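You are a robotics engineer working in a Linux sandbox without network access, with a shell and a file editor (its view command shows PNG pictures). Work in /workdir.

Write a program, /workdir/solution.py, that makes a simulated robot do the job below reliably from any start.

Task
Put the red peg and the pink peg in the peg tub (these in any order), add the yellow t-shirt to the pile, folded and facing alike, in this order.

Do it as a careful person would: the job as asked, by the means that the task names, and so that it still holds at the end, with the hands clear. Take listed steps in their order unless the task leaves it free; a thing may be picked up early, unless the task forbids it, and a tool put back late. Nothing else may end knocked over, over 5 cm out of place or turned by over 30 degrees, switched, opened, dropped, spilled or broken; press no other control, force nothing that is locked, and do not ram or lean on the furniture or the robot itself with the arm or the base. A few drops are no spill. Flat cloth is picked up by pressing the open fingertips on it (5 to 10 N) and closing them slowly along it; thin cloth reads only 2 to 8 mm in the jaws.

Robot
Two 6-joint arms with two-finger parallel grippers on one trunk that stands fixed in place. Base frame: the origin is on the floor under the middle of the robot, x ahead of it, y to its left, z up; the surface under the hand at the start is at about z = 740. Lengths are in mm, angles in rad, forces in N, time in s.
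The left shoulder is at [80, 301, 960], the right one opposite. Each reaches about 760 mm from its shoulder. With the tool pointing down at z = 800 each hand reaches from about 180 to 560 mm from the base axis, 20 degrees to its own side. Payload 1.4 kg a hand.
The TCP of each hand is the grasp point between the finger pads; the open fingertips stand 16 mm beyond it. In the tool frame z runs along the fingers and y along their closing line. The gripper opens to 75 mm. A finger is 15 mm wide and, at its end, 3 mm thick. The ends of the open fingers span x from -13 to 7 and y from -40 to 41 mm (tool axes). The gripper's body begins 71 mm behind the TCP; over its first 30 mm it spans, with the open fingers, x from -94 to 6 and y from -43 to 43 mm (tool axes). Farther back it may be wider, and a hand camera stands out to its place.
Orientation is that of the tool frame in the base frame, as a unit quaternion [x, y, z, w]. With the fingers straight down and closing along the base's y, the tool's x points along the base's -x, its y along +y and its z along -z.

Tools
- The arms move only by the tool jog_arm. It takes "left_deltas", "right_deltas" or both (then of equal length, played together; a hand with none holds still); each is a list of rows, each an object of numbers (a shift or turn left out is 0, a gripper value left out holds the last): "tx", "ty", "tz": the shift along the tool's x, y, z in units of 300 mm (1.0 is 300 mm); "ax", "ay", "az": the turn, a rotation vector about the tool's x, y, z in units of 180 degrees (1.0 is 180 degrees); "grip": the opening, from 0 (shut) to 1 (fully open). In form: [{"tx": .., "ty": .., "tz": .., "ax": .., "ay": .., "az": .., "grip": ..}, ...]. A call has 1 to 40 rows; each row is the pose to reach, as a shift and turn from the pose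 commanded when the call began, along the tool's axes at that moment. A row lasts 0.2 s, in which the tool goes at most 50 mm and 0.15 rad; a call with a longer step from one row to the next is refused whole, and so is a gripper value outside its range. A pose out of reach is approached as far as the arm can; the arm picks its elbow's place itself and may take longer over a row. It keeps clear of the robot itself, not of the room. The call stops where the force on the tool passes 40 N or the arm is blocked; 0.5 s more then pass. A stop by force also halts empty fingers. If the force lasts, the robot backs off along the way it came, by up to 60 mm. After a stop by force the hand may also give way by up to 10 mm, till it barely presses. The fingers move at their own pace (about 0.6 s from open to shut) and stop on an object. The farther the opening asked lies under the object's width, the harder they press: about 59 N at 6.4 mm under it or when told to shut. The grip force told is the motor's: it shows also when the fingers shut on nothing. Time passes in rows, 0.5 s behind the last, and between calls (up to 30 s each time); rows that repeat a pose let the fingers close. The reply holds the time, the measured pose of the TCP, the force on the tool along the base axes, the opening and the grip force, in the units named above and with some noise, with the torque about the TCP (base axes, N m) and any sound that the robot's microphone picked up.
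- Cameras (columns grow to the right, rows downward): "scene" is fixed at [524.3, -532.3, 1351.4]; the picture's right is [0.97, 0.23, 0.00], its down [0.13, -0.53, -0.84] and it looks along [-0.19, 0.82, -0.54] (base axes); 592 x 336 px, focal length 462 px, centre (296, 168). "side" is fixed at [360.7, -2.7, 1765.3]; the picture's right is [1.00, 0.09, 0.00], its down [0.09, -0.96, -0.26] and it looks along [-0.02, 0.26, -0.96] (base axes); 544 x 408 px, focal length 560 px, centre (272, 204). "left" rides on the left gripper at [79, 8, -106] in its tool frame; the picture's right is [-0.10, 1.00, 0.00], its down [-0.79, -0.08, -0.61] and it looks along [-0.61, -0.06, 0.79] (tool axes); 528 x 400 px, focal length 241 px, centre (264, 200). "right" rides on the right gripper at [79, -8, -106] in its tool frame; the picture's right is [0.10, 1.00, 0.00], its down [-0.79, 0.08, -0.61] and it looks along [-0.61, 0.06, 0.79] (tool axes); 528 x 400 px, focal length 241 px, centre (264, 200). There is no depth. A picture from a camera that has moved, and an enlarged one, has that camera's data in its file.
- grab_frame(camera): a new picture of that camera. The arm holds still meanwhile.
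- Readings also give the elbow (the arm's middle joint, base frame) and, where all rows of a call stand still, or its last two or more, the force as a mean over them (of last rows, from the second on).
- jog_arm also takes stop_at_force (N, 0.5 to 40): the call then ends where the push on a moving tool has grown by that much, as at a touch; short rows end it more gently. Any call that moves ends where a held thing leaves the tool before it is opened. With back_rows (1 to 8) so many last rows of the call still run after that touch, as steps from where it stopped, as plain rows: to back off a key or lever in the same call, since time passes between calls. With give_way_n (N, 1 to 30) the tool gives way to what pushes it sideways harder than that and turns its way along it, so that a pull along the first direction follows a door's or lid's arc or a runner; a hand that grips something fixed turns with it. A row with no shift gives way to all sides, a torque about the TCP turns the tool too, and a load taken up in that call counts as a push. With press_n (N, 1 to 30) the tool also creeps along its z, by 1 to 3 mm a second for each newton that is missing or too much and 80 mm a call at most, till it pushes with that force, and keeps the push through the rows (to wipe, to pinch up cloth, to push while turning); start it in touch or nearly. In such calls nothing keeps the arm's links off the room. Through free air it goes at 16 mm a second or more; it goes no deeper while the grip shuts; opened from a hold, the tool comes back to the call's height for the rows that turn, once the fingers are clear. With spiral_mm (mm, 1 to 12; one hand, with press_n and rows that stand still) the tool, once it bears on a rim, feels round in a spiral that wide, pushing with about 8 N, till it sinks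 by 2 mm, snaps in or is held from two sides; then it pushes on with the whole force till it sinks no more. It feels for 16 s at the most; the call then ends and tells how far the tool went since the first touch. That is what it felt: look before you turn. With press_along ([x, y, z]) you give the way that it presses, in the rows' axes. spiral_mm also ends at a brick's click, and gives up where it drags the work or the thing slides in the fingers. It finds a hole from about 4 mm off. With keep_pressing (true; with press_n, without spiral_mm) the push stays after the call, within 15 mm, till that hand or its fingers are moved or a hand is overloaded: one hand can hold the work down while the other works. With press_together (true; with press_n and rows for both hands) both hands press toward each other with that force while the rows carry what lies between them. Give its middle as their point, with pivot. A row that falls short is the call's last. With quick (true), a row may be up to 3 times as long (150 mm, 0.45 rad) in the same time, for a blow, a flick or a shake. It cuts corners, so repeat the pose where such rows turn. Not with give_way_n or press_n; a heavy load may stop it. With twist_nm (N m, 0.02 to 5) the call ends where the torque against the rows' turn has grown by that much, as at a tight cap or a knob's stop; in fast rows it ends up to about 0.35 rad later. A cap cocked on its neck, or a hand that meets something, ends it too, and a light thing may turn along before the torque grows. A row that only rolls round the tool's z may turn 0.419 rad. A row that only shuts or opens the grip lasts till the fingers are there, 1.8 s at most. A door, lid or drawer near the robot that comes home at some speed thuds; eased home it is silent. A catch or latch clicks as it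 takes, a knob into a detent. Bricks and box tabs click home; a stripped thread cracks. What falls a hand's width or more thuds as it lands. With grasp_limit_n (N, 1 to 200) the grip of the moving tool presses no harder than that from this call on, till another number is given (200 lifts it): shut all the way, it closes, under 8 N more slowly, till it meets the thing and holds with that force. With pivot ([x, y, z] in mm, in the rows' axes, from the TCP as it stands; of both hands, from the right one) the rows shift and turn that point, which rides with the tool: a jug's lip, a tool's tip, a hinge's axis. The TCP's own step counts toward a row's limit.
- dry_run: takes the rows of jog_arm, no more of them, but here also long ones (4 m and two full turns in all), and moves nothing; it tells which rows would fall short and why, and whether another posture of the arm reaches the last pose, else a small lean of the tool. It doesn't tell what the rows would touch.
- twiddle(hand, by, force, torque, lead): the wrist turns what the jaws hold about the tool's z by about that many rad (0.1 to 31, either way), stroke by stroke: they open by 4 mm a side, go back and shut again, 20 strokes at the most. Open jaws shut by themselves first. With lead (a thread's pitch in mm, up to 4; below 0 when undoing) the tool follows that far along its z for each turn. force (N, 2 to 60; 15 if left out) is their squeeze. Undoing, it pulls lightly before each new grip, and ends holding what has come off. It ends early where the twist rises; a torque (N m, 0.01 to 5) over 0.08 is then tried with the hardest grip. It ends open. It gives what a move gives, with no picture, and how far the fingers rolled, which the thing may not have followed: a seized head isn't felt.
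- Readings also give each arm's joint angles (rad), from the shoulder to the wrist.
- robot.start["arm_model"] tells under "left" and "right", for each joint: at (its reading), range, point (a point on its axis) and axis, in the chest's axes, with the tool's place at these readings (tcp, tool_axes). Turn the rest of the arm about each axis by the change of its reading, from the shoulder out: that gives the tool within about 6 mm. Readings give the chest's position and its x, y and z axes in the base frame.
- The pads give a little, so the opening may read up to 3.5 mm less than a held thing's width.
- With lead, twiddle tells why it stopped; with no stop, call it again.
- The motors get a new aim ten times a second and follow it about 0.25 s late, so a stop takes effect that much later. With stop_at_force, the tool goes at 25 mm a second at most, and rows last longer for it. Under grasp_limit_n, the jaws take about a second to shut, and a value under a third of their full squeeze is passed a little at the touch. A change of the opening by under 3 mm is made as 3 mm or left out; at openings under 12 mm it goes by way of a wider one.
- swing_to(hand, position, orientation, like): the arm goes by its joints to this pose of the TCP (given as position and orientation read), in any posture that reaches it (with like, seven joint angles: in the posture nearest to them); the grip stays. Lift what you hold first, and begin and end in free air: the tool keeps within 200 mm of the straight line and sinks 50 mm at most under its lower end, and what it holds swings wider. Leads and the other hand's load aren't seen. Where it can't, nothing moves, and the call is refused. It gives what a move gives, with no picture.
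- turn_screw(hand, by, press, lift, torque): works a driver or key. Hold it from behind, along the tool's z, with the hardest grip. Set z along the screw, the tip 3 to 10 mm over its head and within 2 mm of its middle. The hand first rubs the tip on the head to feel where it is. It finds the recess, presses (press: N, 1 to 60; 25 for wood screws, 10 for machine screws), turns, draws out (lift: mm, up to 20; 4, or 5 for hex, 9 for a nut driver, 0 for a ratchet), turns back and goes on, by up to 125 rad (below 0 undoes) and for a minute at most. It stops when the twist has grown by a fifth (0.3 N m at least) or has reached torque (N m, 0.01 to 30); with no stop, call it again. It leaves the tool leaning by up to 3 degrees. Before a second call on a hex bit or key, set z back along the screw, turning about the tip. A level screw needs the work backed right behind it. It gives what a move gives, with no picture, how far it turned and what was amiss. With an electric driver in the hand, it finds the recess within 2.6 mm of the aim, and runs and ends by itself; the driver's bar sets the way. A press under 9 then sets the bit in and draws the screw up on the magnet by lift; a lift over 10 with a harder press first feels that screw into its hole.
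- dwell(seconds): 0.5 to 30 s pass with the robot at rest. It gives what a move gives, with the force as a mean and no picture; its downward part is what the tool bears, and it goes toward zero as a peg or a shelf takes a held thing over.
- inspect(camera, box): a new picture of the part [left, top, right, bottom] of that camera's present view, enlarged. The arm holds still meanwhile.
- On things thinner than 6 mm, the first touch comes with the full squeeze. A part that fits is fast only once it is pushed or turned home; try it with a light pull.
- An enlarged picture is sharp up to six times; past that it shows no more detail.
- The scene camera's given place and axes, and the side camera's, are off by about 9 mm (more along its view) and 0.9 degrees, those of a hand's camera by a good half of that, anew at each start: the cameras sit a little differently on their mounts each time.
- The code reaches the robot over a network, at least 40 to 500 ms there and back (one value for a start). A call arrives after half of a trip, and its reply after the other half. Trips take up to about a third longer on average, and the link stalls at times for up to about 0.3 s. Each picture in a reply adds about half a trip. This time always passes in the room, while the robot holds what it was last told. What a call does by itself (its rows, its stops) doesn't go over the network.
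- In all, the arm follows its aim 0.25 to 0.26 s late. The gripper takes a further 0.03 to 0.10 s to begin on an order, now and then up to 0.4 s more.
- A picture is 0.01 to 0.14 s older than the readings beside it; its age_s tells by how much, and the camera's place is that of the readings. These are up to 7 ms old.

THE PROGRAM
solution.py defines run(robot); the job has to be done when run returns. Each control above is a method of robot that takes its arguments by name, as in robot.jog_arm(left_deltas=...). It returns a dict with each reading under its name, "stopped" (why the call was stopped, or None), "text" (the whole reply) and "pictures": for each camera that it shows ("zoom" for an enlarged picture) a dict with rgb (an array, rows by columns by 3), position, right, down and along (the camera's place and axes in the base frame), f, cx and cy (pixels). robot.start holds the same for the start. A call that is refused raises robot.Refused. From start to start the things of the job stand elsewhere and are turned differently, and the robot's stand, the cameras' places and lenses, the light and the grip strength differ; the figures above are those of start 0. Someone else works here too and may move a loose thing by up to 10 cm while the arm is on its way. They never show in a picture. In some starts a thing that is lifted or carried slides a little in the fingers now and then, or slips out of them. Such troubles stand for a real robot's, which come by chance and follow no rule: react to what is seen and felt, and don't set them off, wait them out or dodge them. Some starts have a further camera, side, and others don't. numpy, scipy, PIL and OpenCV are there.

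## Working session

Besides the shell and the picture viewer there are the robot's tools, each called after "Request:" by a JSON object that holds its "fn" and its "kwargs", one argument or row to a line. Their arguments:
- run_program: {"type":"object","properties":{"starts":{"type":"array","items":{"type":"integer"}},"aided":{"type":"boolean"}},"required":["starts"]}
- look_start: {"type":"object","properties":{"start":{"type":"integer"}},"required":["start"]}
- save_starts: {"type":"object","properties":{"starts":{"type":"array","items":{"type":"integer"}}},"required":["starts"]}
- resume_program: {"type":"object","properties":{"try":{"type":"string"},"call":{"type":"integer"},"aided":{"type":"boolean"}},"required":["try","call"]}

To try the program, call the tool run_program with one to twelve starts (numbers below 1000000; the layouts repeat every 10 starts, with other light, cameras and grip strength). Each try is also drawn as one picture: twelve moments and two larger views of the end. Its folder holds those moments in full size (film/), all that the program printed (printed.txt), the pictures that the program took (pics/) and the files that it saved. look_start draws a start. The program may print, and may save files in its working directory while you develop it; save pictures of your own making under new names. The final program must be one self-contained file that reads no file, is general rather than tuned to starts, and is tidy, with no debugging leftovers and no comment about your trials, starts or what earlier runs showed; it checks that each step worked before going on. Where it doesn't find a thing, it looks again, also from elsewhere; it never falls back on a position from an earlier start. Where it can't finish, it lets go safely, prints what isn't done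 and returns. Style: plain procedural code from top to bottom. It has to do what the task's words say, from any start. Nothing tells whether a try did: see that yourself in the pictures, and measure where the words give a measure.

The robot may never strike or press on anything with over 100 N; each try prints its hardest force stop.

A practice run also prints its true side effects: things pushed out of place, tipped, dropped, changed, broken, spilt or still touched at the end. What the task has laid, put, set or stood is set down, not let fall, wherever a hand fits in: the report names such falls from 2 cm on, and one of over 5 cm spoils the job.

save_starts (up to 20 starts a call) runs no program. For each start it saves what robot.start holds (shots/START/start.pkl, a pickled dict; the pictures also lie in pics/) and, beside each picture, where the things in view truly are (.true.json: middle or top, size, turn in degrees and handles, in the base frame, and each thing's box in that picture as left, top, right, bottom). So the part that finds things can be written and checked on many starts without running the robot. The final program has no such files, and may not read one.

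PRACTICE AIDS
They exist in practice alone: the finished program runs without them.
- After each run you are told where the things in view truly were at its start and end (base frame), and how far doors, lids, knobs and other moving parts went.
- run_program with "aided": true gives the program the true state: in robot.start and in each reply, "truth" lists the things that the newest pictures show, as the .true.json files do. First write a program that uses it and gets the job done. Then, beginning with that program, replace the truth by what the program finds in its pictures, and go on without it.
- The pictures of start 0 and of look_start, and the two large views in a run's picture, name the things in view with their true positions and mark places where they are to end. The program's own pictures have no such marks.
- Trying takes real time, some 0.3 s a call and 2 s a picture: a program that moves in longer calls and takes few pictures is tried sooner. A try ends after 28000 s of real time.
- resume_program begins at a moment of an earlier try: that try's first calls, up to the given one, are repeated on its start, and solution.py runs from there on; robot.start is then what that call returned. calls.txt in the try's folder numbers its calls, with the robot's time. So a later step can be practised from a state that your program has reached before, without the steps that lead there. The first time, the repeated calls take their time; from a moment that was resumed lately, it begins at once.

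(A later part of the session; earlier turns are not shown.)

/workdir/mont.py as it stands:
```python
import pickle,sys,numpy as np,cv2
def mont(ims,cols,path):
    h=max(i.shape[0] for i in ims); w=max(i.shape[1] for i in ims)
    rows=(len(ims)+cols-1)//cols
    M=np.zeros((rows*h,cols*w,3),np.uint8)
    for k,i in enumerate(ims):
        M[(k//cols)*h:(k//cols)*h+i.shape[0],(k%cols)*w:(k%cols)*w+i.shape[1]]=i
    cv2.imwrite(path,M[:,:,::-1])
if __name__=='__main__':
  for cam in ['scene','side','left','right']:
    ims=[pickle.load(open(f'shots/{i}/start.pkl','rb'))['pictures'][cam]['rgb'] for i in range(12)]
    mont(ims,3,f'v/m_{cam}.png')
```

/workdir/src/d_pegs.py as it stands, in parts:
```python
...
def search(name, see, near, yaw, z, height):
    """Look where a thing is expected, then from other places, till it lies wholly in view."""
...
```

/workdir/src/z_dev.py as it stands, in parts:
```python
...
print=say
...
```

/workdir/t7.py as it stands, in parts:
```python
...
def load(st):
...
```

```bash
cd /workdir && for s in 30 31 32 33 34 35 36 37 38; do echo == $s; grep -v "^  [a-z_]*:[0-9]\|view0\|^calib\|^   truth\|^clear True\|^cwd\|\^\^\|File" runs/015_start$s/log.txt | sed 's/array//g;s/np.float64//g' | cut -c1-190 | head -24; done; grep -h cwd runs/015_start30/log.txt; grep -n -i "stop\|force\|left the\|slip" runs/015*/log.txt | cut -c1-260
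```

```text
== 30
30 {'half': 94, 'cuff_w': 36, 'hem_w': 40, 'out': 5, 'bulge': 16, 'comb': 30, 'low': 14, 'push': 10, 'fold_w': 44, 'length': 234, 'carry_w': 60, 'carry_out': 8, 'lay_tilt': 28, 'lay_z': 22, 
pile [375. 448.   0. 219. 183.]
holds {'right': ([ 330.59316356, -228.86480368]), 'left': ([  31.46300882, -144.73332228])} [2.7, 3.4]
laid [2.7, 3.4]
goal [245   0   0] frame [245.7   2.7   1. ] 1.0 fold [-86. -86. -90. -90. -90. -90. -90. -88. -90. -88. -86.]
holds {'left': ([331.08423181, 229.23366569]), 'right': ([ 28.5278993 , 142.77363418])} [1.9, 2.7]
laid [1.9, 2.7]
strip [242.1   8.6   0.7] edges [92. 94. 96. 96. 94. 96. 96. 96. 96. 96. 96.] [-78. -82. -84. -86. -86. -86. -86. -88. -88. -88. -86.]
holds {'left': ([39.4864178 , 62.18742315]), 'right': ([ 36.84395403, -61.4476236 ])} [3.0, 4.6]
length 433.65177977093214 neck 327.5 held 38.1651859148667
laid [2.7, 4.2]
bundle [339.1   7.9   2. ] length 242.0 edges [92. 94. 96. 98. 98. 98. 98.] [ -96.  -98.  -96.  -94.  -92. -100.  -84.]
hanging 180.71544853295728 8.4
{'name': 'yellow t-shirt', 'centre': [397.0, 461.0, 797.0], 'corners': [[405.0, 334.0, 790.0], [551.0, 431.0, 742.0], [475.0, 538.0, 793.0], [272.0, 527.0, 814.0]], 'top_z': 840.0, 'own_corn
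== 31
31 {'half': 94, 'cuff_w': 30, 'hem_w': 32, 'out': 5, 'bulge': 16, 'comb': 20, 'low': 14, 'push': 10, 'fold_w': 38, 'length': 234, 'carry_w': 50, 'carry_out': 8, 'lay_tilt': 28, 'lay_z': 22, 
pile [374. 549. -12. 221. 188.]
    > left hand out of reach, approached as far as the arm can: row 2 (row 2: the arm would meet the robot's body; short by 19.0 mm and 0.0 rad)
    > left hand out of reach, approached as far as the arm can: row 1 (row 1: the arm would meet the robot's body; short by 18.0 mm and 0.017 rad)
    > left hand out of reach, approached as far as the arm can: row 1 (row 1: the arm would meet the robot's body; short by 22.0 mm and 0.087 rad)
holds {'right': ([ 335.78070921, -232.08484848]), 'left': ([  27.71569153, -151.68635936])} [27.6, 26.0]
laid [0.0, 0.0]
goal [245   0   0] frame [226.4 -12.8   4.6] 0.9833333333333333 fold [-156. -158. -128. -156. -156. -156. -154. -218. -240. -158. -126.]
holds {'left': ([334.7351153 , 227.53407608]), 'right': ([ 30.39445437, 163.7334576 ])} [1.7, 2.1]
laid [1.6, 2.1]
strip [224.9 -25.1  -1.4] edges [94. 96. 98. 98. 96. 94. 92. 88. 86. 86. 84.] [-140. -138. -118. -146. -146. -148. -196. -218. -244. -126. -142.]
holds {'left': ([35.75996292, 75.37114626]), 'right': ([ 35.73108602, -90.74648054])} [5.9, 2.1]
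length 435.18371780244934 neck 342.5 held 35.745524470211784
laid [3.0, 2.0]
bundle [331.4 -24.8 -14.7] length 260.5 edges [120. 126. 124. 124. 124. 126. 126.] [-126. -122. -166. -182. -200. -200. -154.]
hanging 204.1738267122454 4.3
{'name': 'yellow t-shirt', 'centre': [431.0, 525.0, 788.0], 'corners': [[419.0, 409.0, 781.0], [541.0, 414.0, 741.0], [503.0, 643.0, 757.0], [301.0, 601.0, 789.0]], 'top_z': 825.0, 'own_corn
== 32
32 {'half': 94, 'cuff_w': 36, 'hem_w': 40, 'out': 5, 'bulge': 24, 'comb': 0, 'low': 14, 'push': 10, 'fold_w': 44, 'length': 234, 'carry_w': 70, 'carry_out': 8, 'lay_tilt': 14, 'lay_z': 22, '
pile [380. 460.   4. 219. 182.]
holds {'right': ([ 330.84762512, -227.95807751]), 'left': ([  33.69475444, -148.09012194])} [2.0, 1.1]
laid [2.0, 0.9]
goal [245   0   0] frame [242.7   2.1   2. ] 0.9978448275862069 fold [ -92. -100. -106. -108. -110. -110. -112. -112. -116. -118. -110.]
holds {'left': ([332.69730227, 226.00211093]), 'right': ([ 31.03871999, 144.60659024])} [2.7, 2.9]
laid [2.7, 2.9]
strip [238.5  -7.    2.2] edges [78. 84. 88. 90. 92. 92. 94. 94. 94. 96. 96.] [ -98. -102. -104. -106. -108. -108. -108. -108. -110. -112. -110.]
holds {'left': ([36.20060275, 62.89518526]), 'right': ([ 32.83644774, -69.01611262])} [4.7, 2.5]
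length 435.2665183473931 neck 318.5 held 34.518525245356166
laid [4.3, 2.5]
bundle [329.9 -16.4   7. ] length 231.0 edges [ 68.  86.  98. 102. 102. 102. 100.] [-108. -106. -102. -104. -104. -104. -102.]
hanging 165.99774523410096 7.2
{'name': 'yellow t-shirt', 'centre': [423.0, 465.0, 800.0], 'corners': [[445.0, 361.0, 795.0], [564.0, 418.0, 742.0], [407.0, 568.0, 782.0], [303.0, 521.0, 814.0]], 'top_z': 843.0, 'own_corn
== 33
33 {'half': 94, 'cuff_w': 36, 'hem_w': 40, 'out': 5, 'bulge': 16, 'comb': 30, 'low': 14, 'push': 10, 'fold_w': 44, 'length': 234, 'carry_w': 60, 'carry_out': 8, 'lay_tilt': 28, 'lay_z': 22, 
pile [366. 491.   9. 220. 182.]
holds {'right': ([ 330.31331032, -227.30636035]), 'left': ([  30.62280295, -143.8641115 ])} [2.9, 2.9]
laid [2.9, 2.9]
goal [245   0   0] frame [239.8   0.9   1.5] 0.9980430528375733 fold [-76. -84. -92. -94. -94. -94. -94. -94. -96. -94. -94.]
holds {'left': ([331.78414209, 227.24802955]), 'right': ([ 32.89718722, 143.60799341])} [3.5, 2.6]
laid [3.5, 2.6]
strip [237.2   3.3   1.3] edges [86. 88. 92. 94. 94. 94. 94. 94. 96. 94. 96.] [-80. -84. -90. -92. -90. -90. -92. -92. -94. -94. -94.]
holds {'left': ([35.89273211, 62.01470121]), 'right': ([ 38.23585893, -60.36142798])} [3.2, 3.8]
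length 433.77136236002434 neck 323.7280000000028 held 37.064295519330244
laid [3.2, 3.5]
bundle [328.6  -5.9   4.9] length 244.0 edges [84. 86. 90. 90. 92. 94. 92.] [-108. -106. -100.  -94.  -96.  -98.  -96.]
hanging 187.44840761809004 8.0
{'name': 'yellow t-shirt', 'centre': [397.0, 492.0, 798.0], 'corners': [[437.0, 366.0, 793.0], [542.0, 472.0, 753.0], [488.0, 577.0, 781.0], [256.0, 541.0, 809.0]], 'top_z': 841.0, 'own_corn
== 34
34 {'half': 94, 'cuff_w': 30, 'hem_w': 32, 'out': 5, 'bulge': 16, 'comb': 20, 'low': 14, 'push': 10, 'fold_w': 38, 'length': 234, 'carry_w': 50, 'carry_out': 8, 'lay_tilt': 28, 'lay_z': 22, 
pile [391. 488.   9. 219. 183.]
holds {'right': ([ 332.2490934 , -234.35815754]), 'left': ([  22.40283217, -149.99442968])} [2.1, 2.4]
laid [2.1, 2.4]
goal [245   0   0] frame [247.1   4.5  -0.5] 1.0 fold [ -94.  -96. -100. -102. -102. -102. -102. -100. -100. -100.  -98.]
holds {'left': ([332.30308753, 234.43314233]), 'right': ([ 23.70380925, 149.14686615])} [2.7, 2.7]
laid [2.4, 2.7]
strip [245.6   1.    0.2] edges [86. 90. 92. 92. 94. 94. 94. 96. 96. 96. 94.] [-92. -94. -96. -96. -96. -96. -96. -94. -96. -94. -92.]
holds {'left': ([33.39288043, 63.37945397]), 'right': ([ 30.26923749, -66.78457485])} [4.2, 2.4]
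length 436.8959920534328 neck 324.5 held 31.83105896439342
laid [4.2, 2.4]
bundle [337.6   3.8  -0.7] length 251.0 edges [98. 96. 96. 96. 96. 94. 94.] [-96. -94. -94. -90. -94. -98. -94.]
hanging 199.97806668464239 4.5
{'name': 'yellow t-shirt', 'centre': [421.0, 490.0, 799.0], 'corners': [[326.0, 438.0, 806.0], [571.0, 422.0, 751.0], [518.0, 575.0, 767.0], [300.0, 546.0, 820.0]], 'top_z': 834.0, 'own_corn
== 35
35 {'half': 94, 'cuff_w': 36, 'hem_w': 40, 'out': 5, 'bulge': 24, 'comb': 0, 'low': 14, 'push': 10, 'fold_w': 44, 'length': 234, 'carry_w': 70, 'carry_out': 8, 'lay_tilt': 14, 'lay_z': 22, '
pile [360. 490.   1. 222. 183.]
holds {'right': ([ 330.41368061, -226.70205697]), 'left': ([  31.85585463, -144.59263803])} [2.4, 1.9]
laid [2.4, 1.8]
goal [245   0   0] frame [237.8  -2.4   2.2] 1.0 fold [ -78.  -80.  -86.  -90.  -94.  -94.  -96.  -96.  -98. -102. -100.]
holds {'left': ([332.93383216, 226.74248656]), 'right': ([ 32.85442481, 146.87308909])} [2.4, 2.5]
laid [2.4, 2.5]
strip [238.9   8.1   1.6] edges [ 82.  90.  96.  98.  98. 100. 100. 100. 100. 100.  98.] [-70. -74. -76. -80. -82. -82. -82. -82. -86. -88. -88.]
holds {'left': ([33.00878689, 60.52415089]), 'right': ([ 41.41734342, -57.74779349])} [3.1, 3.9]
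length 431.5313355941188 neck 322.5 held 37.21306515709948
laid [3.0, 3.8]
    > left hand out of reach, approached as far as the arm can: row 3 (row 3: the arm would meet the other arm; short by 4.0 mm and 0.052 rad)
bundle [333.9   8.9   0.1] length 238.0 edges [86. 86. 88. 88. 90. 90. 90.] [ -92.  -92.  -94.  -96.  -98. -106.  -98.]
hanging 164.93495841844918 8.8
{'name': 'yellow t-shirt', 'centre': [431.0, 462.0, 792.0], 'corners': [[460.0, 356.0, 746.0], [564.0, 429.0, 748.0], [443.0, 561.0, 798.0], [305.0, 473.0, 815.0]], 'top_z': 840.0, 'own_corn
== 36
36 {'half': 94, 'cuff_w': 36, 'hem_w': 40, 'out': 5, 'bulge': 16, 'comb': 30, 'low': 14, 'push': 10, 'fold_w': 44, 'length': 234, 'carry_w': 60, 'carry_out': 8, 'lay_tilt': 28, 'lay_z': 22, 
pile [345. 540.   0. 221. 187.]
    > left hand out of reach, approached as far as the arm can: row 5 (row 5: the arm would meet the robot's body; short by 11.0 mm and 0.0 rad)
    > left hand out of reach, approached as far as the arm can: row 1 (row 1: the arm would meet the robot's body; short by 15.0 mm and 0.017 rad)
holds {'right': ([ 330.49807046, -227.03904529]), 'left': ([  34.85627798, -153.2887162 ])} [0.0, 3.0]
laid [0.0, 1.9]
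Traceback (most recent call last):
<run_path>.Failed: the right hand cannot reach [560.  51. 870.]

== 37
37 {'half': 94, 'cuff_w': 30, 'hem_w': 32, 'out': 5, 'bulge': 16, 'comb': 20, 'low': 14, 'push': 10, 'fold_w': 38, 'length': 234, 'carry_w': 50, 'carry_out': 8, 'lay_tilt': 28, 'lay_z': 22, 
pile [377. 490.   9. 219. 183.]
holds {'right': ([ 331.82959872, -234.38467225]), 'left': ([  24.50364692, -149.72140356])} [2.5, 1.9]
laid [2.5, 1.9]
goal [245   0   0] frame [241.4   2.3   0.8] 1.0 fold [ -86.  -92.  -96. -102. -104. -106. -108. -106. -110. -108. -108.]
holds {'left': ([331.0967443, 232.2856159]), 'right': ([ 23.85690563, 147.95265598])} [2.3, 2.5]
laid [2.3, 2.5]
strip [241.8   5.6  -0.6] edges [94. 94. 94. 94. 94. 92. 94. 92. 92. 92. 92.] [ -84.  -88.  -94.  -94.  -96. -100. -100. -100. -100. -100. -100.]
holds {'left': ([28.83103193, 67.7199941 ]), 'right': ([ 33.10346305, -63.03171893])} [2.3, 4.2]
length 435.3307953479814 neck 330.5 held 30.967247492221784
laid [2.3, 4.0]
bundle [337.6 -15.2   2.9] length 240.0 edges [82. 82. 82. 82. 84. 86. 86.] [-122. -116. -112. -108. -108. -106. -106.]
hanging 194.3604565966165 4.2
{'name': 'yellow t-shirt', 'centre': [406.0, 506.0, 799.0], 'corners': [[436.0, 368.0, 777.0], [551.0, 518.0, 763.0], [456.0, 605.0, 781.0], [261.0, 552.0, 817.0]], 'top_z': 826.0, 'own_corn
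== 38
38 {'half': 94, 'cuff_w': 36, 'hem_w': 40, 'out': 5, 'bulge': 24, 'comb': 0, 'low': 14, 'push': 10, 'fold_w': 44, 'length': 234, 'carry_w': 70, 'carry_out': 8, 'lay_tilt': 14, 'lay_z': 22, '
pile [395. 534.  14. 220. 184.]
holds {'right': ([ 331.18703082, -228.58736286]), 'left': ([  32.80565799, -144.22231563])} [2.5, 2.0]
laid [2.3, 2.0]
goal [245.         42.1534755   0.       ] frame [237.   40.6   1.3] 1.0 fold [ -78.  -82.  -88.  -94.  -96.  -96.  -98.  -96. -100. -100. -102.]
holds {'left': ([333.21632275, 227.68176776]), 'right': ([ 31.10612692, 149.80503935])} [2.5, 2.9]
laid [2.3, 2.9]
strip [235.3  46.8   0.4] edges [80. 86. 92. 94. 94. 96. 94. 92. 92. 94. 94.] [-72. -78. -80. -86. -86. -88. -90. -90. -92. -94. -92.]
holds {'left': ([35.28079926, 61.02323305]), 'right': ([ 40.11184803, -59.03335214])} [3.2, 4.7]
length 431.8918197445282 neck 322.5 held 37.696323644723435
laid [3.2, 4.3]
bundle [328.4  41.3   2.5] length 241.0 edges [82. 84. 84. 88. 92. 92. 94.] [-90. -92. -92. -94. -94. -94. -92.]
hanging 172.4302409159053 7.0
{'name': 'yellow t-shirt', 'centre': [400.0, 542.0, 801.0], 'corners': [[345.0, 433.0, 796.0], [540.0, 514.0, 775.0], [516.0, 598.0, 786.0], [293.0, 587.0, 811.0]], 'top_z': 842.0, 'own_corn
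cwd /workdir/runs/015_start30
runs/015_start32/log.txt:38:  press_down:794 t=60.8 r=91 |r [ 574 -194  741] e[-2 -1  0] F[ 0  0 -1] w36.0 |l [ 256 -106  747] e[ 1 -3  6] F[-1  1  2] w40.0 stopped in row 4 (left hand): the force on the tool passed its limit at 100 N (the readings are from af
```

```bash
cd /workdir && cat > rr.py <<'EOF'
import sys,glob,pickle,cv2,numpy as np,re
from mont import mont
# rr.py cols mm_per_px x0,x1,y0,y1,z run marker...   (marker: text of a log line; takes the view just before it; '$' = last view)
def rect(v,box,res):
    x0,x1,y0,y1,z=box; X,Y=np.meshgrid(np.arange(x1,x0,-res),np.arange(y1,y0,-res),indexing='ij')
    d=(np.dstack([X,Y,X*0+z])-v['place'])@v['axes']; p=d[...,:2]/np.maximum(d[...,2:],1e-3)*v['f']+v['centre']-.5
    im=cv2.remap(v['rgb'],np.clip(p,-9,9000).astype('f4'),None,cv2.INTER_CUBIC)
    g=200/max(1,np.percentile(im.max(2),90)); im=np.clip(im*g,0,255).astype('u1')
    for x in range(int(x0//50+1)*50,int(x1),50):
        for y in range(int(y0//50+1)*50,int(y1),50): cv2.circle(im,(int((y1-y)/res),int((x1-x)/res)),1,(0,0,255) if y else (255,0,0),-1)
    return im
def views(d,marker):
    last=None; out=[]
    for l in open(d+'/log.txt'):
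        m=re.match(r'\s+(view\d+_(left|right))',l)
        if m: last=m.group(1)
        elif last and l.startswith(marker): out.append(last)
    return [last] if marker=='$' else out
if __name__=='__main__':
    cols=int(sys.argv[1]); res=float(sys.argv[2]); box=eval(sys.argv[3]); ims=[]
    for m in sys.argv[5:]:
        for d in sorted(sum((glob.glob(f'runs/{r}*') for r in sys.argv[4].split(',')),[])):
            for n in views(d,m):
                v=pickle.load(open(f'{d}/{n}.pkl','rb')); b=box
                if box[0]<0:
                    p=[float(a) for a in re.search(r'^pile \[(.*)\]',open(d+'/log.txt').read(),re.M).group(1).split()]; b=(p[0]+box[0],p[0]+box[1],p[1]+box[2],p[1]+box[3],box[4])
                im=rect(v,b,res)
                if box[0]<0:
                    c,s=np.cos(np.radians(p[2])),np.sin(np.radians(p[2])); q=np.array([(-114,-94),(114,-94),(114,94),(-114,94)])@[[c,s],[-s,c]]+p[:2]
                    cv2.polylines(im,[np.c_[(b[3]-q[:,1])/res,(b[1]-q[:,0])/res].astype('i4')],True,(255,0,255),1)
                cv2.putText(im,d[5:].replace('_start',' s')+' '+n[4:7],(4,14),0,.5,(255,255,255)); ims.append(im)
    mont(ims,cols,'v/p.png'); print(len(ims))
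EOF
python3 rr.py 8 1.45 215,715,-130,170,746 015 goal strip bundle
```

```text
24
```

View /workdir/v/p.png

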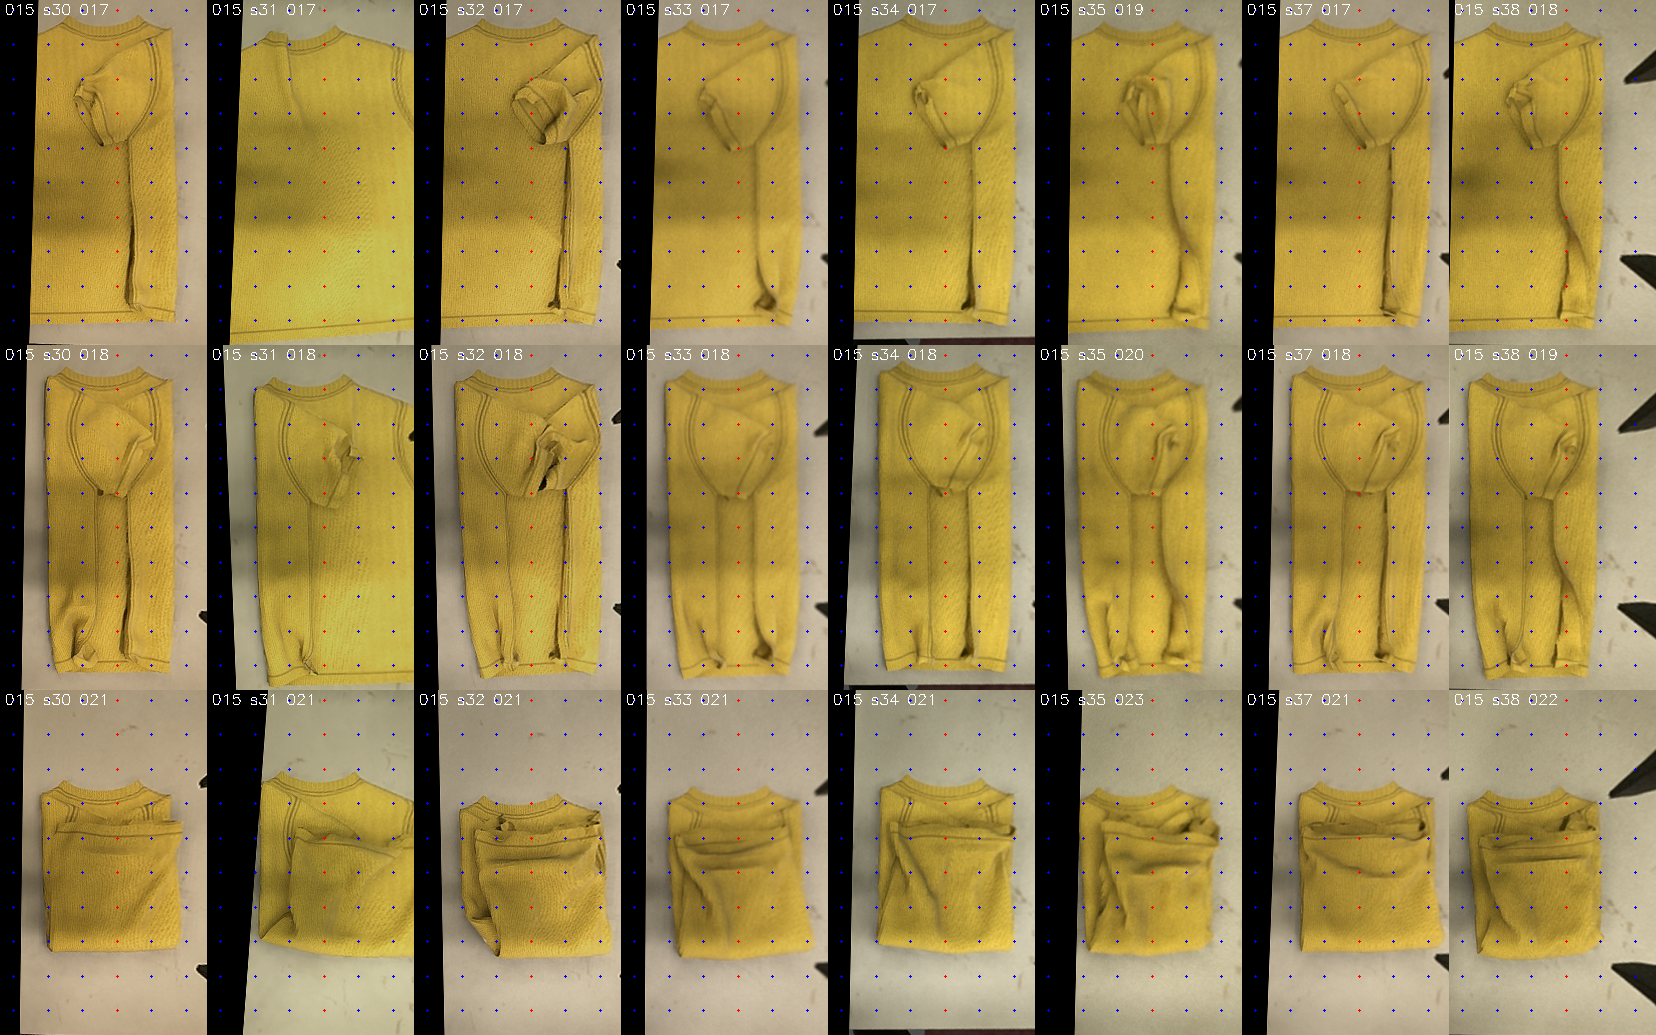

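```bash
cd /workdir && cat src/a_head.py src/b_arm.py
```

```text
"""Put two pegs in the peg tub, then fold the yellow t-shirt and lay it on the pile.

Lengths are in mm and angles in degrees unless a name says otherwise. A hand's pose is
that of its fingertips, in the base frame, after the correction found by calibrate().
"""
import cv2
import numpy as np

HANDS = ("left", "right")
SIDE = {"left": 1, "right": -1}
TABLE = 740.0
CLOTH = TABLE + 2
STAND = 195.0
UP = np.array([0.0, 0.0, 1.0])

# The robot: the fingertip in the tool frame, and per joint its dead band (which grows with
# the arm's reach), how far it droops past its command, its unread sag and its stiffness.
TIP = np.array([5.0, 0.0, 16.0])
PLAY = np.radians([0.43, 0.46, 1.1, 1.4, 0.85, 1.0])
PLAY_PER_REACH = np.radians([0.0, 0.29, 0.0, 0.0, 0.0, 0.0]) / 100
DROOP = np.radians([0.0, 0.2, 0.22, 0.0, 0.0, 0.0])
SAG = np.radians([0.0, -0.08, 0.0, -0.6, -0.55, -0.6]) / 100
CAMERA = np.array([79.0, 0.0, -106.0])
CLEAR_VIEW = np.array([-0.29, 0.0, 0.96])
STIFFNESS = np.array([160.0, 160.0, 160.0, 30.0, 30.0, 20.0]) * 1000

# The flat t-shirt: u runs from the hem to the collar, v to the left of its middle.
HEM_CORNER = np.array([0.0, 166.5])
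CUFF_CORNER = np.array([341.0, 261.0])
NECK = 434.0
HALF_OUTLINE = np.array([HEM_CORNER, (265, 166.5), (250, 205), CUFF_CORNER, (401, 156),
                         (438, 66), (449, 54), (437, 34), (NECK, 0)])
OUTLINE = np.vstack([HALF_OUTLINE[:-1] * [1, -1], HALF_OUTLINE[::-1]])

UNKNOWN, BARE, YELLOW, GREEN, RED, PINK, BLUE, OTHER = range(8)

robot = None
now = {}
arms = {}
whites = {}


class Failed(Exception):
    """A step did not work, or cannot be done."""


# ---------------------------------------------------------------- geometry

def unit(angle):
    return np.array([np.cos(np.radians(angle)), np.sin(np.radians(angle))])


def heading(d):
    return float(np.degrees(np.arctan2(d[1], d[0])))


def wrap(angle, period=360.0):
    return (angle + period / 2) % period - period / 2


def at(xy, z):
    return np.array([xy[0], xy[1], z], float)


def rotation(vector):
    return cv2.Rodrigues(np.asarray(vector, float))[0]


def rotation_vector(R):
    w = np.array([R[2, 1] - R[1, 2], R[0, 2] - R[2, 0], R[1, 0] - R[0, 1]]) / 2
    size = np.linalg.norm(w)
    return w * np.arctan2(size, (np.trace(R) - 1) / 2) / max(size, 1e-12)


def from_quaternion(q):
    v = np.array(q[:3], float)
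    size = np.linalg.norm(v)
    return rotation(v * 2 * np.arctan2(size, q[3]) / max(size, 1e-12))


def tool(yaw, tilt=0.0, toward=None):
    """Fingers down, closing across yaw, their tips swung out by tilt (toward yaw if not told)."""
    d = unit(yaw if toward is None else toward)
    return (rotation(np.radians(tilt) * np.array([d[1], -d[0], 0]))
            @ rotation(np.radians(yaw) * UP) @ np.diag([-1.0, 1.0, -1.0]))


def to_base(frame, uv):
    """A frame on the table is (x, y, angle)."""
    return np.asarray(uv, float) @ np.array([unit(frame[2]), unit(frame[2] + 90)]) + frame[:2]


def to_frame(frame, xy):
    return (np.asarray(xy, float)[..., :2] - frame[:2]) @ np.array([unit(frame[2]), unit(frame[2] + 90)]).T


def offsets(points, polygon):
    """Signed distances of points from a polygon's edge."""
    sides = np.roll(polygon, -1, 0) - polygon
    d = points[:, None] - polygon
    d = d - np.clip((d * sides).sum(2) / (sides ** 2).sum(1), 0, 1)[..., None] * sides
    k = (d ** 2).sum(2).argmin(1)
    d, sides = d[np.arange(len(d)), k], sides[k]
    return np.linalg.norm(d, axis=1) * np.sign(d[:, 0] * sides[:, 1] - d[:, 1] * sides[:, 0])


def robust_fit(residuals, start, spread, scales):
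    """Gauss-Newton with outliers weighted down and a normal prior around the start."""
    x = np.zeros(len(start))
    for scale in scales:
        e = residuals(start + x * spread)
        J = np.array([residuals(start + (x + d) * spread) - e for d in np.eye(len(x)) * 0.02]).T / 0.02
        w = 0.4 / (scale ** 2 + e ** 2)
        x = x - np.linalg.solve(J.T @ (J * w[:, None]) + np.eye(len(x)), J.T @ (w * e) + x)
    return start + x * spread


# ---------------------------------------------------------------- arms

def set_up_arms():
    now.update(robot.start if "left_position" in robot.start else robot.dwell(seconds=0.5))
    origin, axes = np.array(now["chest position"]), np.array(now["chest axes"])
    for hand in HANDS:
        model = robot.start["arm_model"][hand]
        limits = np.array(model["range"], float)
        used = limits[:, 1] - limits[:, 0] > 0.1
        axis = np.array(model["axis"])[used] @ axes
        u, _, v = np.linalg.svd((np.array(model["tool_axes"]) @ axes).T)
        arms[hand] = {
            "used": used, "limits": limits[used], "at": np.array(model["at"])[used],
            "point": np.array(model["point"])[used] @ axes + origin,
            "axis": axis / np.linalg.norm(axis, axis=1)[:, None],
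            "tcp": np.array(model["tcp"]) @ axes + origin, "tool": u @ v,
            "fix": np.zeros(12), "opening": 75.0,
        }
        restart_from_reading(hand)


def joints(hand):
    return np.array(now[hand + "_joint angles"])[arms[hand]["used"]]


def chain(hand, q):
    """The TCP, the tool's axes, and the joints' points and axes, at the angles q."""
    arm = arms[hand]
    R, shift, points, axes = np.eye(3), np.zeros(3), [], []
    for point, axis, by in zip(arm["point"], arm["axis"], q - arm["at"]):
        points.append(R @ point + shift)
        axes.append(R @ axis)
        turn = rotation(axis * by)
        shift, R = shift + R @ (point - turn @ point), R @ turn
    return R @ arm["tcp"] + shift, R @ arm["tool"], np.array(points), np.array(axes)


def corrected(link, fix):
    """Where fingertips and tool truly are, with the joints' zero errors and their sag."""
    tcp, R, points, axes = link
    tip = tcp + R @ TIP
    lever = np.cross(axes, tcp + R @ [10, 0, -100] - points)[:, 2]
    error = fix[:6] + SAG * lever
    return tip + error @ np.cross(axes, tip - points), rotation(error @ axes) @ R


def pose(hand):
    return corrected(chain(hand, joints(hand)), arms[hand]["fix"])


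def solve_joints(hand, tip, R, q):
    """Joint readings near q that put the fingertips at this pose, or None."""
    arm = arms[hand]
    for _ in range(40):
        link = chain(hand, q)
        got, got_R = corrected(link, arm["fix"])
        error = np.r_[tip - got, 200 * rotation_vector(R @ got_R.T)]
        if np.linalg.norm(error) < 0.3:
            return q
        J = np.vstack([np.cross(link[3], got - link[2]).T, 200 * link[3].T])
        step = J.T @ np.linalg.solve(J @ J.T + 50 * np.eye(6), error)
        q = q + step * min(1.0, 0.4 / np.abs(step).max())
        q = np.clip(q, arm["limits"][:, 0] + 0.05, arm["limits"][:, 1] - 0.05)
    return None


def outward(hand, place):
    return heading(np.asarray(place[:2]) - arms[hand]["point"][0][:2])


def can_reach(hand, tip, R):
    """Whether the arm gets there with its elbow still well bent."""
    guess = np.array([np.radians(outward(hand, tip)), 0.5, 1.3, 1.0, 1.57, 0.0])
    q = solve_joints(hand, tip, R, guess)
    return (q is not None and q[2] > 0.75 - np.arccos(min(-R[2, 2], 1)) / 3
            and abs(q[3]) < arms[hand]["limits"][3, 1] - 0.1)


def reaching(hand, tip, yaw, least=0.0, toward=None):
    """The least tilted tool at this yaw that reaches tip."""
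    for tilt in np.arange(least, 54, 2.0):
        R = tool(yaw, tilt, outward(hand, tip) if toward is None else toward)
        if can_reach(hand, tip, R):
            return R
    raise Failed(f"the {hand} hand cannot reach {np.round(tip)}")


def command(hand, q, lead, push):
    """The pose to send so that the joints come to q from the side that lead tells, pushing down."""
    tcp, R, points, axes = chain(hand, q)
    play = PLAY + PLAY_PER_REACH * np.linalg.norm((tcp - points[0])[:2])
    load = -push * np.cross(axes, tcp + R @ TIP - points)[:, 2] / STIFFNESS
    limits = arms[hand]["limits"]
    return chain(hand, np.clip(q + play * lead - DROOP + load, limits[:, 0] + 0.01, limits[:, 1] - 0.01))[:2]


def aim_at_reading(hand):
    arms[hand].update(q=joints(hand), aim=pose(hand), lead=np.zeros(6), push=0.0)


def restart_from_reading(hand):
    aim_at_reading(hand)
    arms[hand]["sent"] = chain(hand, joints(hand))[:2]


def plan(paths, step):
    """Cut the paths into rows. Gives per hand a list of its states, one a row.

    A path is a list of (tip, tool, opening) or (tip, tool, opening, downward push); None keeps a
    value. Each joint is commanded ahead of its motion by its dead band.
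    """
    state = {h: {k: arms[h][k] for k in ("aim", "q", "lead", "push", "opening", "sent")} for h in paths}
    rows = {h: [] for h in paths}
    for goals, longest in zip(zip(*paths.values()), np.resize(step, 99)):
        legs, count = {}, 1
        for hand, (tip, R, opening, *push) in zip(paths, goals):
            old = state[hand]
            shift = np.zeros(3) if tip is None else np.asarray(tip, float) - old["aim"][0]
            turn = np.zeros(3) if R is None else rotation_vector(R @ old["aim"][1].T)
            legs[hand] = (old, shift, turn, old["opening"] if opening is None else opening, push[0] if push else 0.0)
            count = max(count, int(np.ceil(max(np.linalg.norm(shift) / longest, np.linalg.norm(turn) / 0.125) - 1e-6)))
        for part in np.arange(1, count + 1) / count:
            new = {}
            for hand, (old, shift, turn, opening, push) in legs.items():
                aim = old["aim"][0] + shift * part, rotation(turn * part) @ old["aim"][1]
                q = solve_joints(hand, *aim, state[hand]["q"])
                if q is None:
                    raise Failed(f"the {hand} hand cannot reach {np.round(aim[0])}")
                lead = np.clip(state[hand]["lead"] + (q - state[hand]["q"]) / 0.004, -1, 1)
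                push = old["push"] + (push - old["push"]) * part
                new[hand] = dict(aim=aim, q=q, lead=lead, push=push, opening=opening, sent=command(hand, q, lead, push))
            add_rows(rows, state, new)
            state = new
    return rows


def add_rows(rows, last, new):
    """Add one step, split up where it is longer than a row may be."""
    gaps = {h: (new[h]["sent"][0] - last[h]["sent"][0],
                rotation_vector(new[h]["sent"][1] @ last[h]["sent"][1].T)) for h in new}
    count = 1 + int(max(max(np.linalg.norm(d) / 49, np.linalg.norm(r) / 0.147) for d, r in gaps.values()))
    for hand, (shift, turn) in gaps.items():
        tcp, R = last[hand]["sent"]
        for part in np.arange(1, count + 1) / count:
            rows[hand].append(dict(new[hand], sent=(tcp + shift * part, rotation(turn * part) @ R)))


def as_deltas(hand, rows):
    tcp, R = arms[hand]["sent"]
    deltas = []
    for row in rows:
        values = np.r_[R.T @ (row["sent"][0] - tcp) / 300, rotation_vector(R.T @ row["sent"][1]) / np.pi,
                       row["opening"] / 75]
        deltas.append(dict(zip(("tx", "ty", "tz", "ax", "ay", "az", "grip"), map(float, values))))
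    return deltas


def move(paths, step=40.0, **options):
    """Play the hands' paths together, step mm a row (or a step for each leg); True if they ran to their end."""
    rows = plan(paths, step)
    while any(rows.values()):
        batch = {h: rows[h][:40] for h in rows}
        rows = {h: rows[h][40:] for h in rows}
        now.update(robot.jog_arm(**{h + "_deltas": as_deltas(h, batch[h]) for h in batch}, **options))
        for hand in batch:
            arms[hand].update(batch[hand][-1])
        trace(paths)  #dev
        if now["stopped"] or "out of reach" in now["text"]:
            for hand in batch:
                restart_from_reading(hand)
            return False
    return True


def is_clear(paths):
    """Whether the paths can be played without an arm meeting the robot."""
    try:
        rows = plan(paths, 60.0)
    except Failed:
        return False
    picked = np.unique(np.linspace(0, len(rows[next(iter(rows))]) - 1, 12).round().astype(int))
    reply = robot.dry_run(**{h + "_deltas": as_deltas(h, [rows[h][i] for i in picked]) for h in rows})
    if "short" in reply["text"]: say("  dry", reply["text"][:260])  #dev
    return "short" not in reply["text"]


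def settle(hands, within=3.5):
    """Take out what friction has left between the aim and the reading."""
    for _ in range(2):
        paths = {h: [(*arms[h]["aim"], None)] for h in hands
                 if np.linalg.norm(pose(h)[0] - arms[h]["aim"][0]) > within}
        if not paths:
            return
        for hand in paths:
            aim_at_reading(hand)
        move(paths)


def go(hand, tip, R, opening=None, clear=850.0):
    """Bring one hand to a pose, travelling no lower than clear."""
    here = arms[hand]["aim"][0]
    path = [(tip, R, opening)]
    if np.linalg.norm(tip[:2] - here[:2]) > 40:
        if tip[2] < clear:
            path.insert(0, (at(tip, clear), R, opening))
        if here[2] < clear - 20:
            path.insert(0, (at(here, clear), None, None))
    if not move({hand: path}):
        raise Failed(f"the {hand} hand was held up on its way")


def resting(hand):
    place = arms[hand]["point"][0][:2] + [210, SIDE[hand] * 60]
    return at(place, 930), tool(SIDE[hand] * 10), None


def rest(*hands):
    """Lift the hands and draw them back to their own sides."""
    if not move({h: [(at(arms[h]["aim"][0], max(arms[h]["aim"][0][2], 870)), None, None), resting(h)] for h in hands}):
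        raise Failed("a hand was held up on its way back")
```

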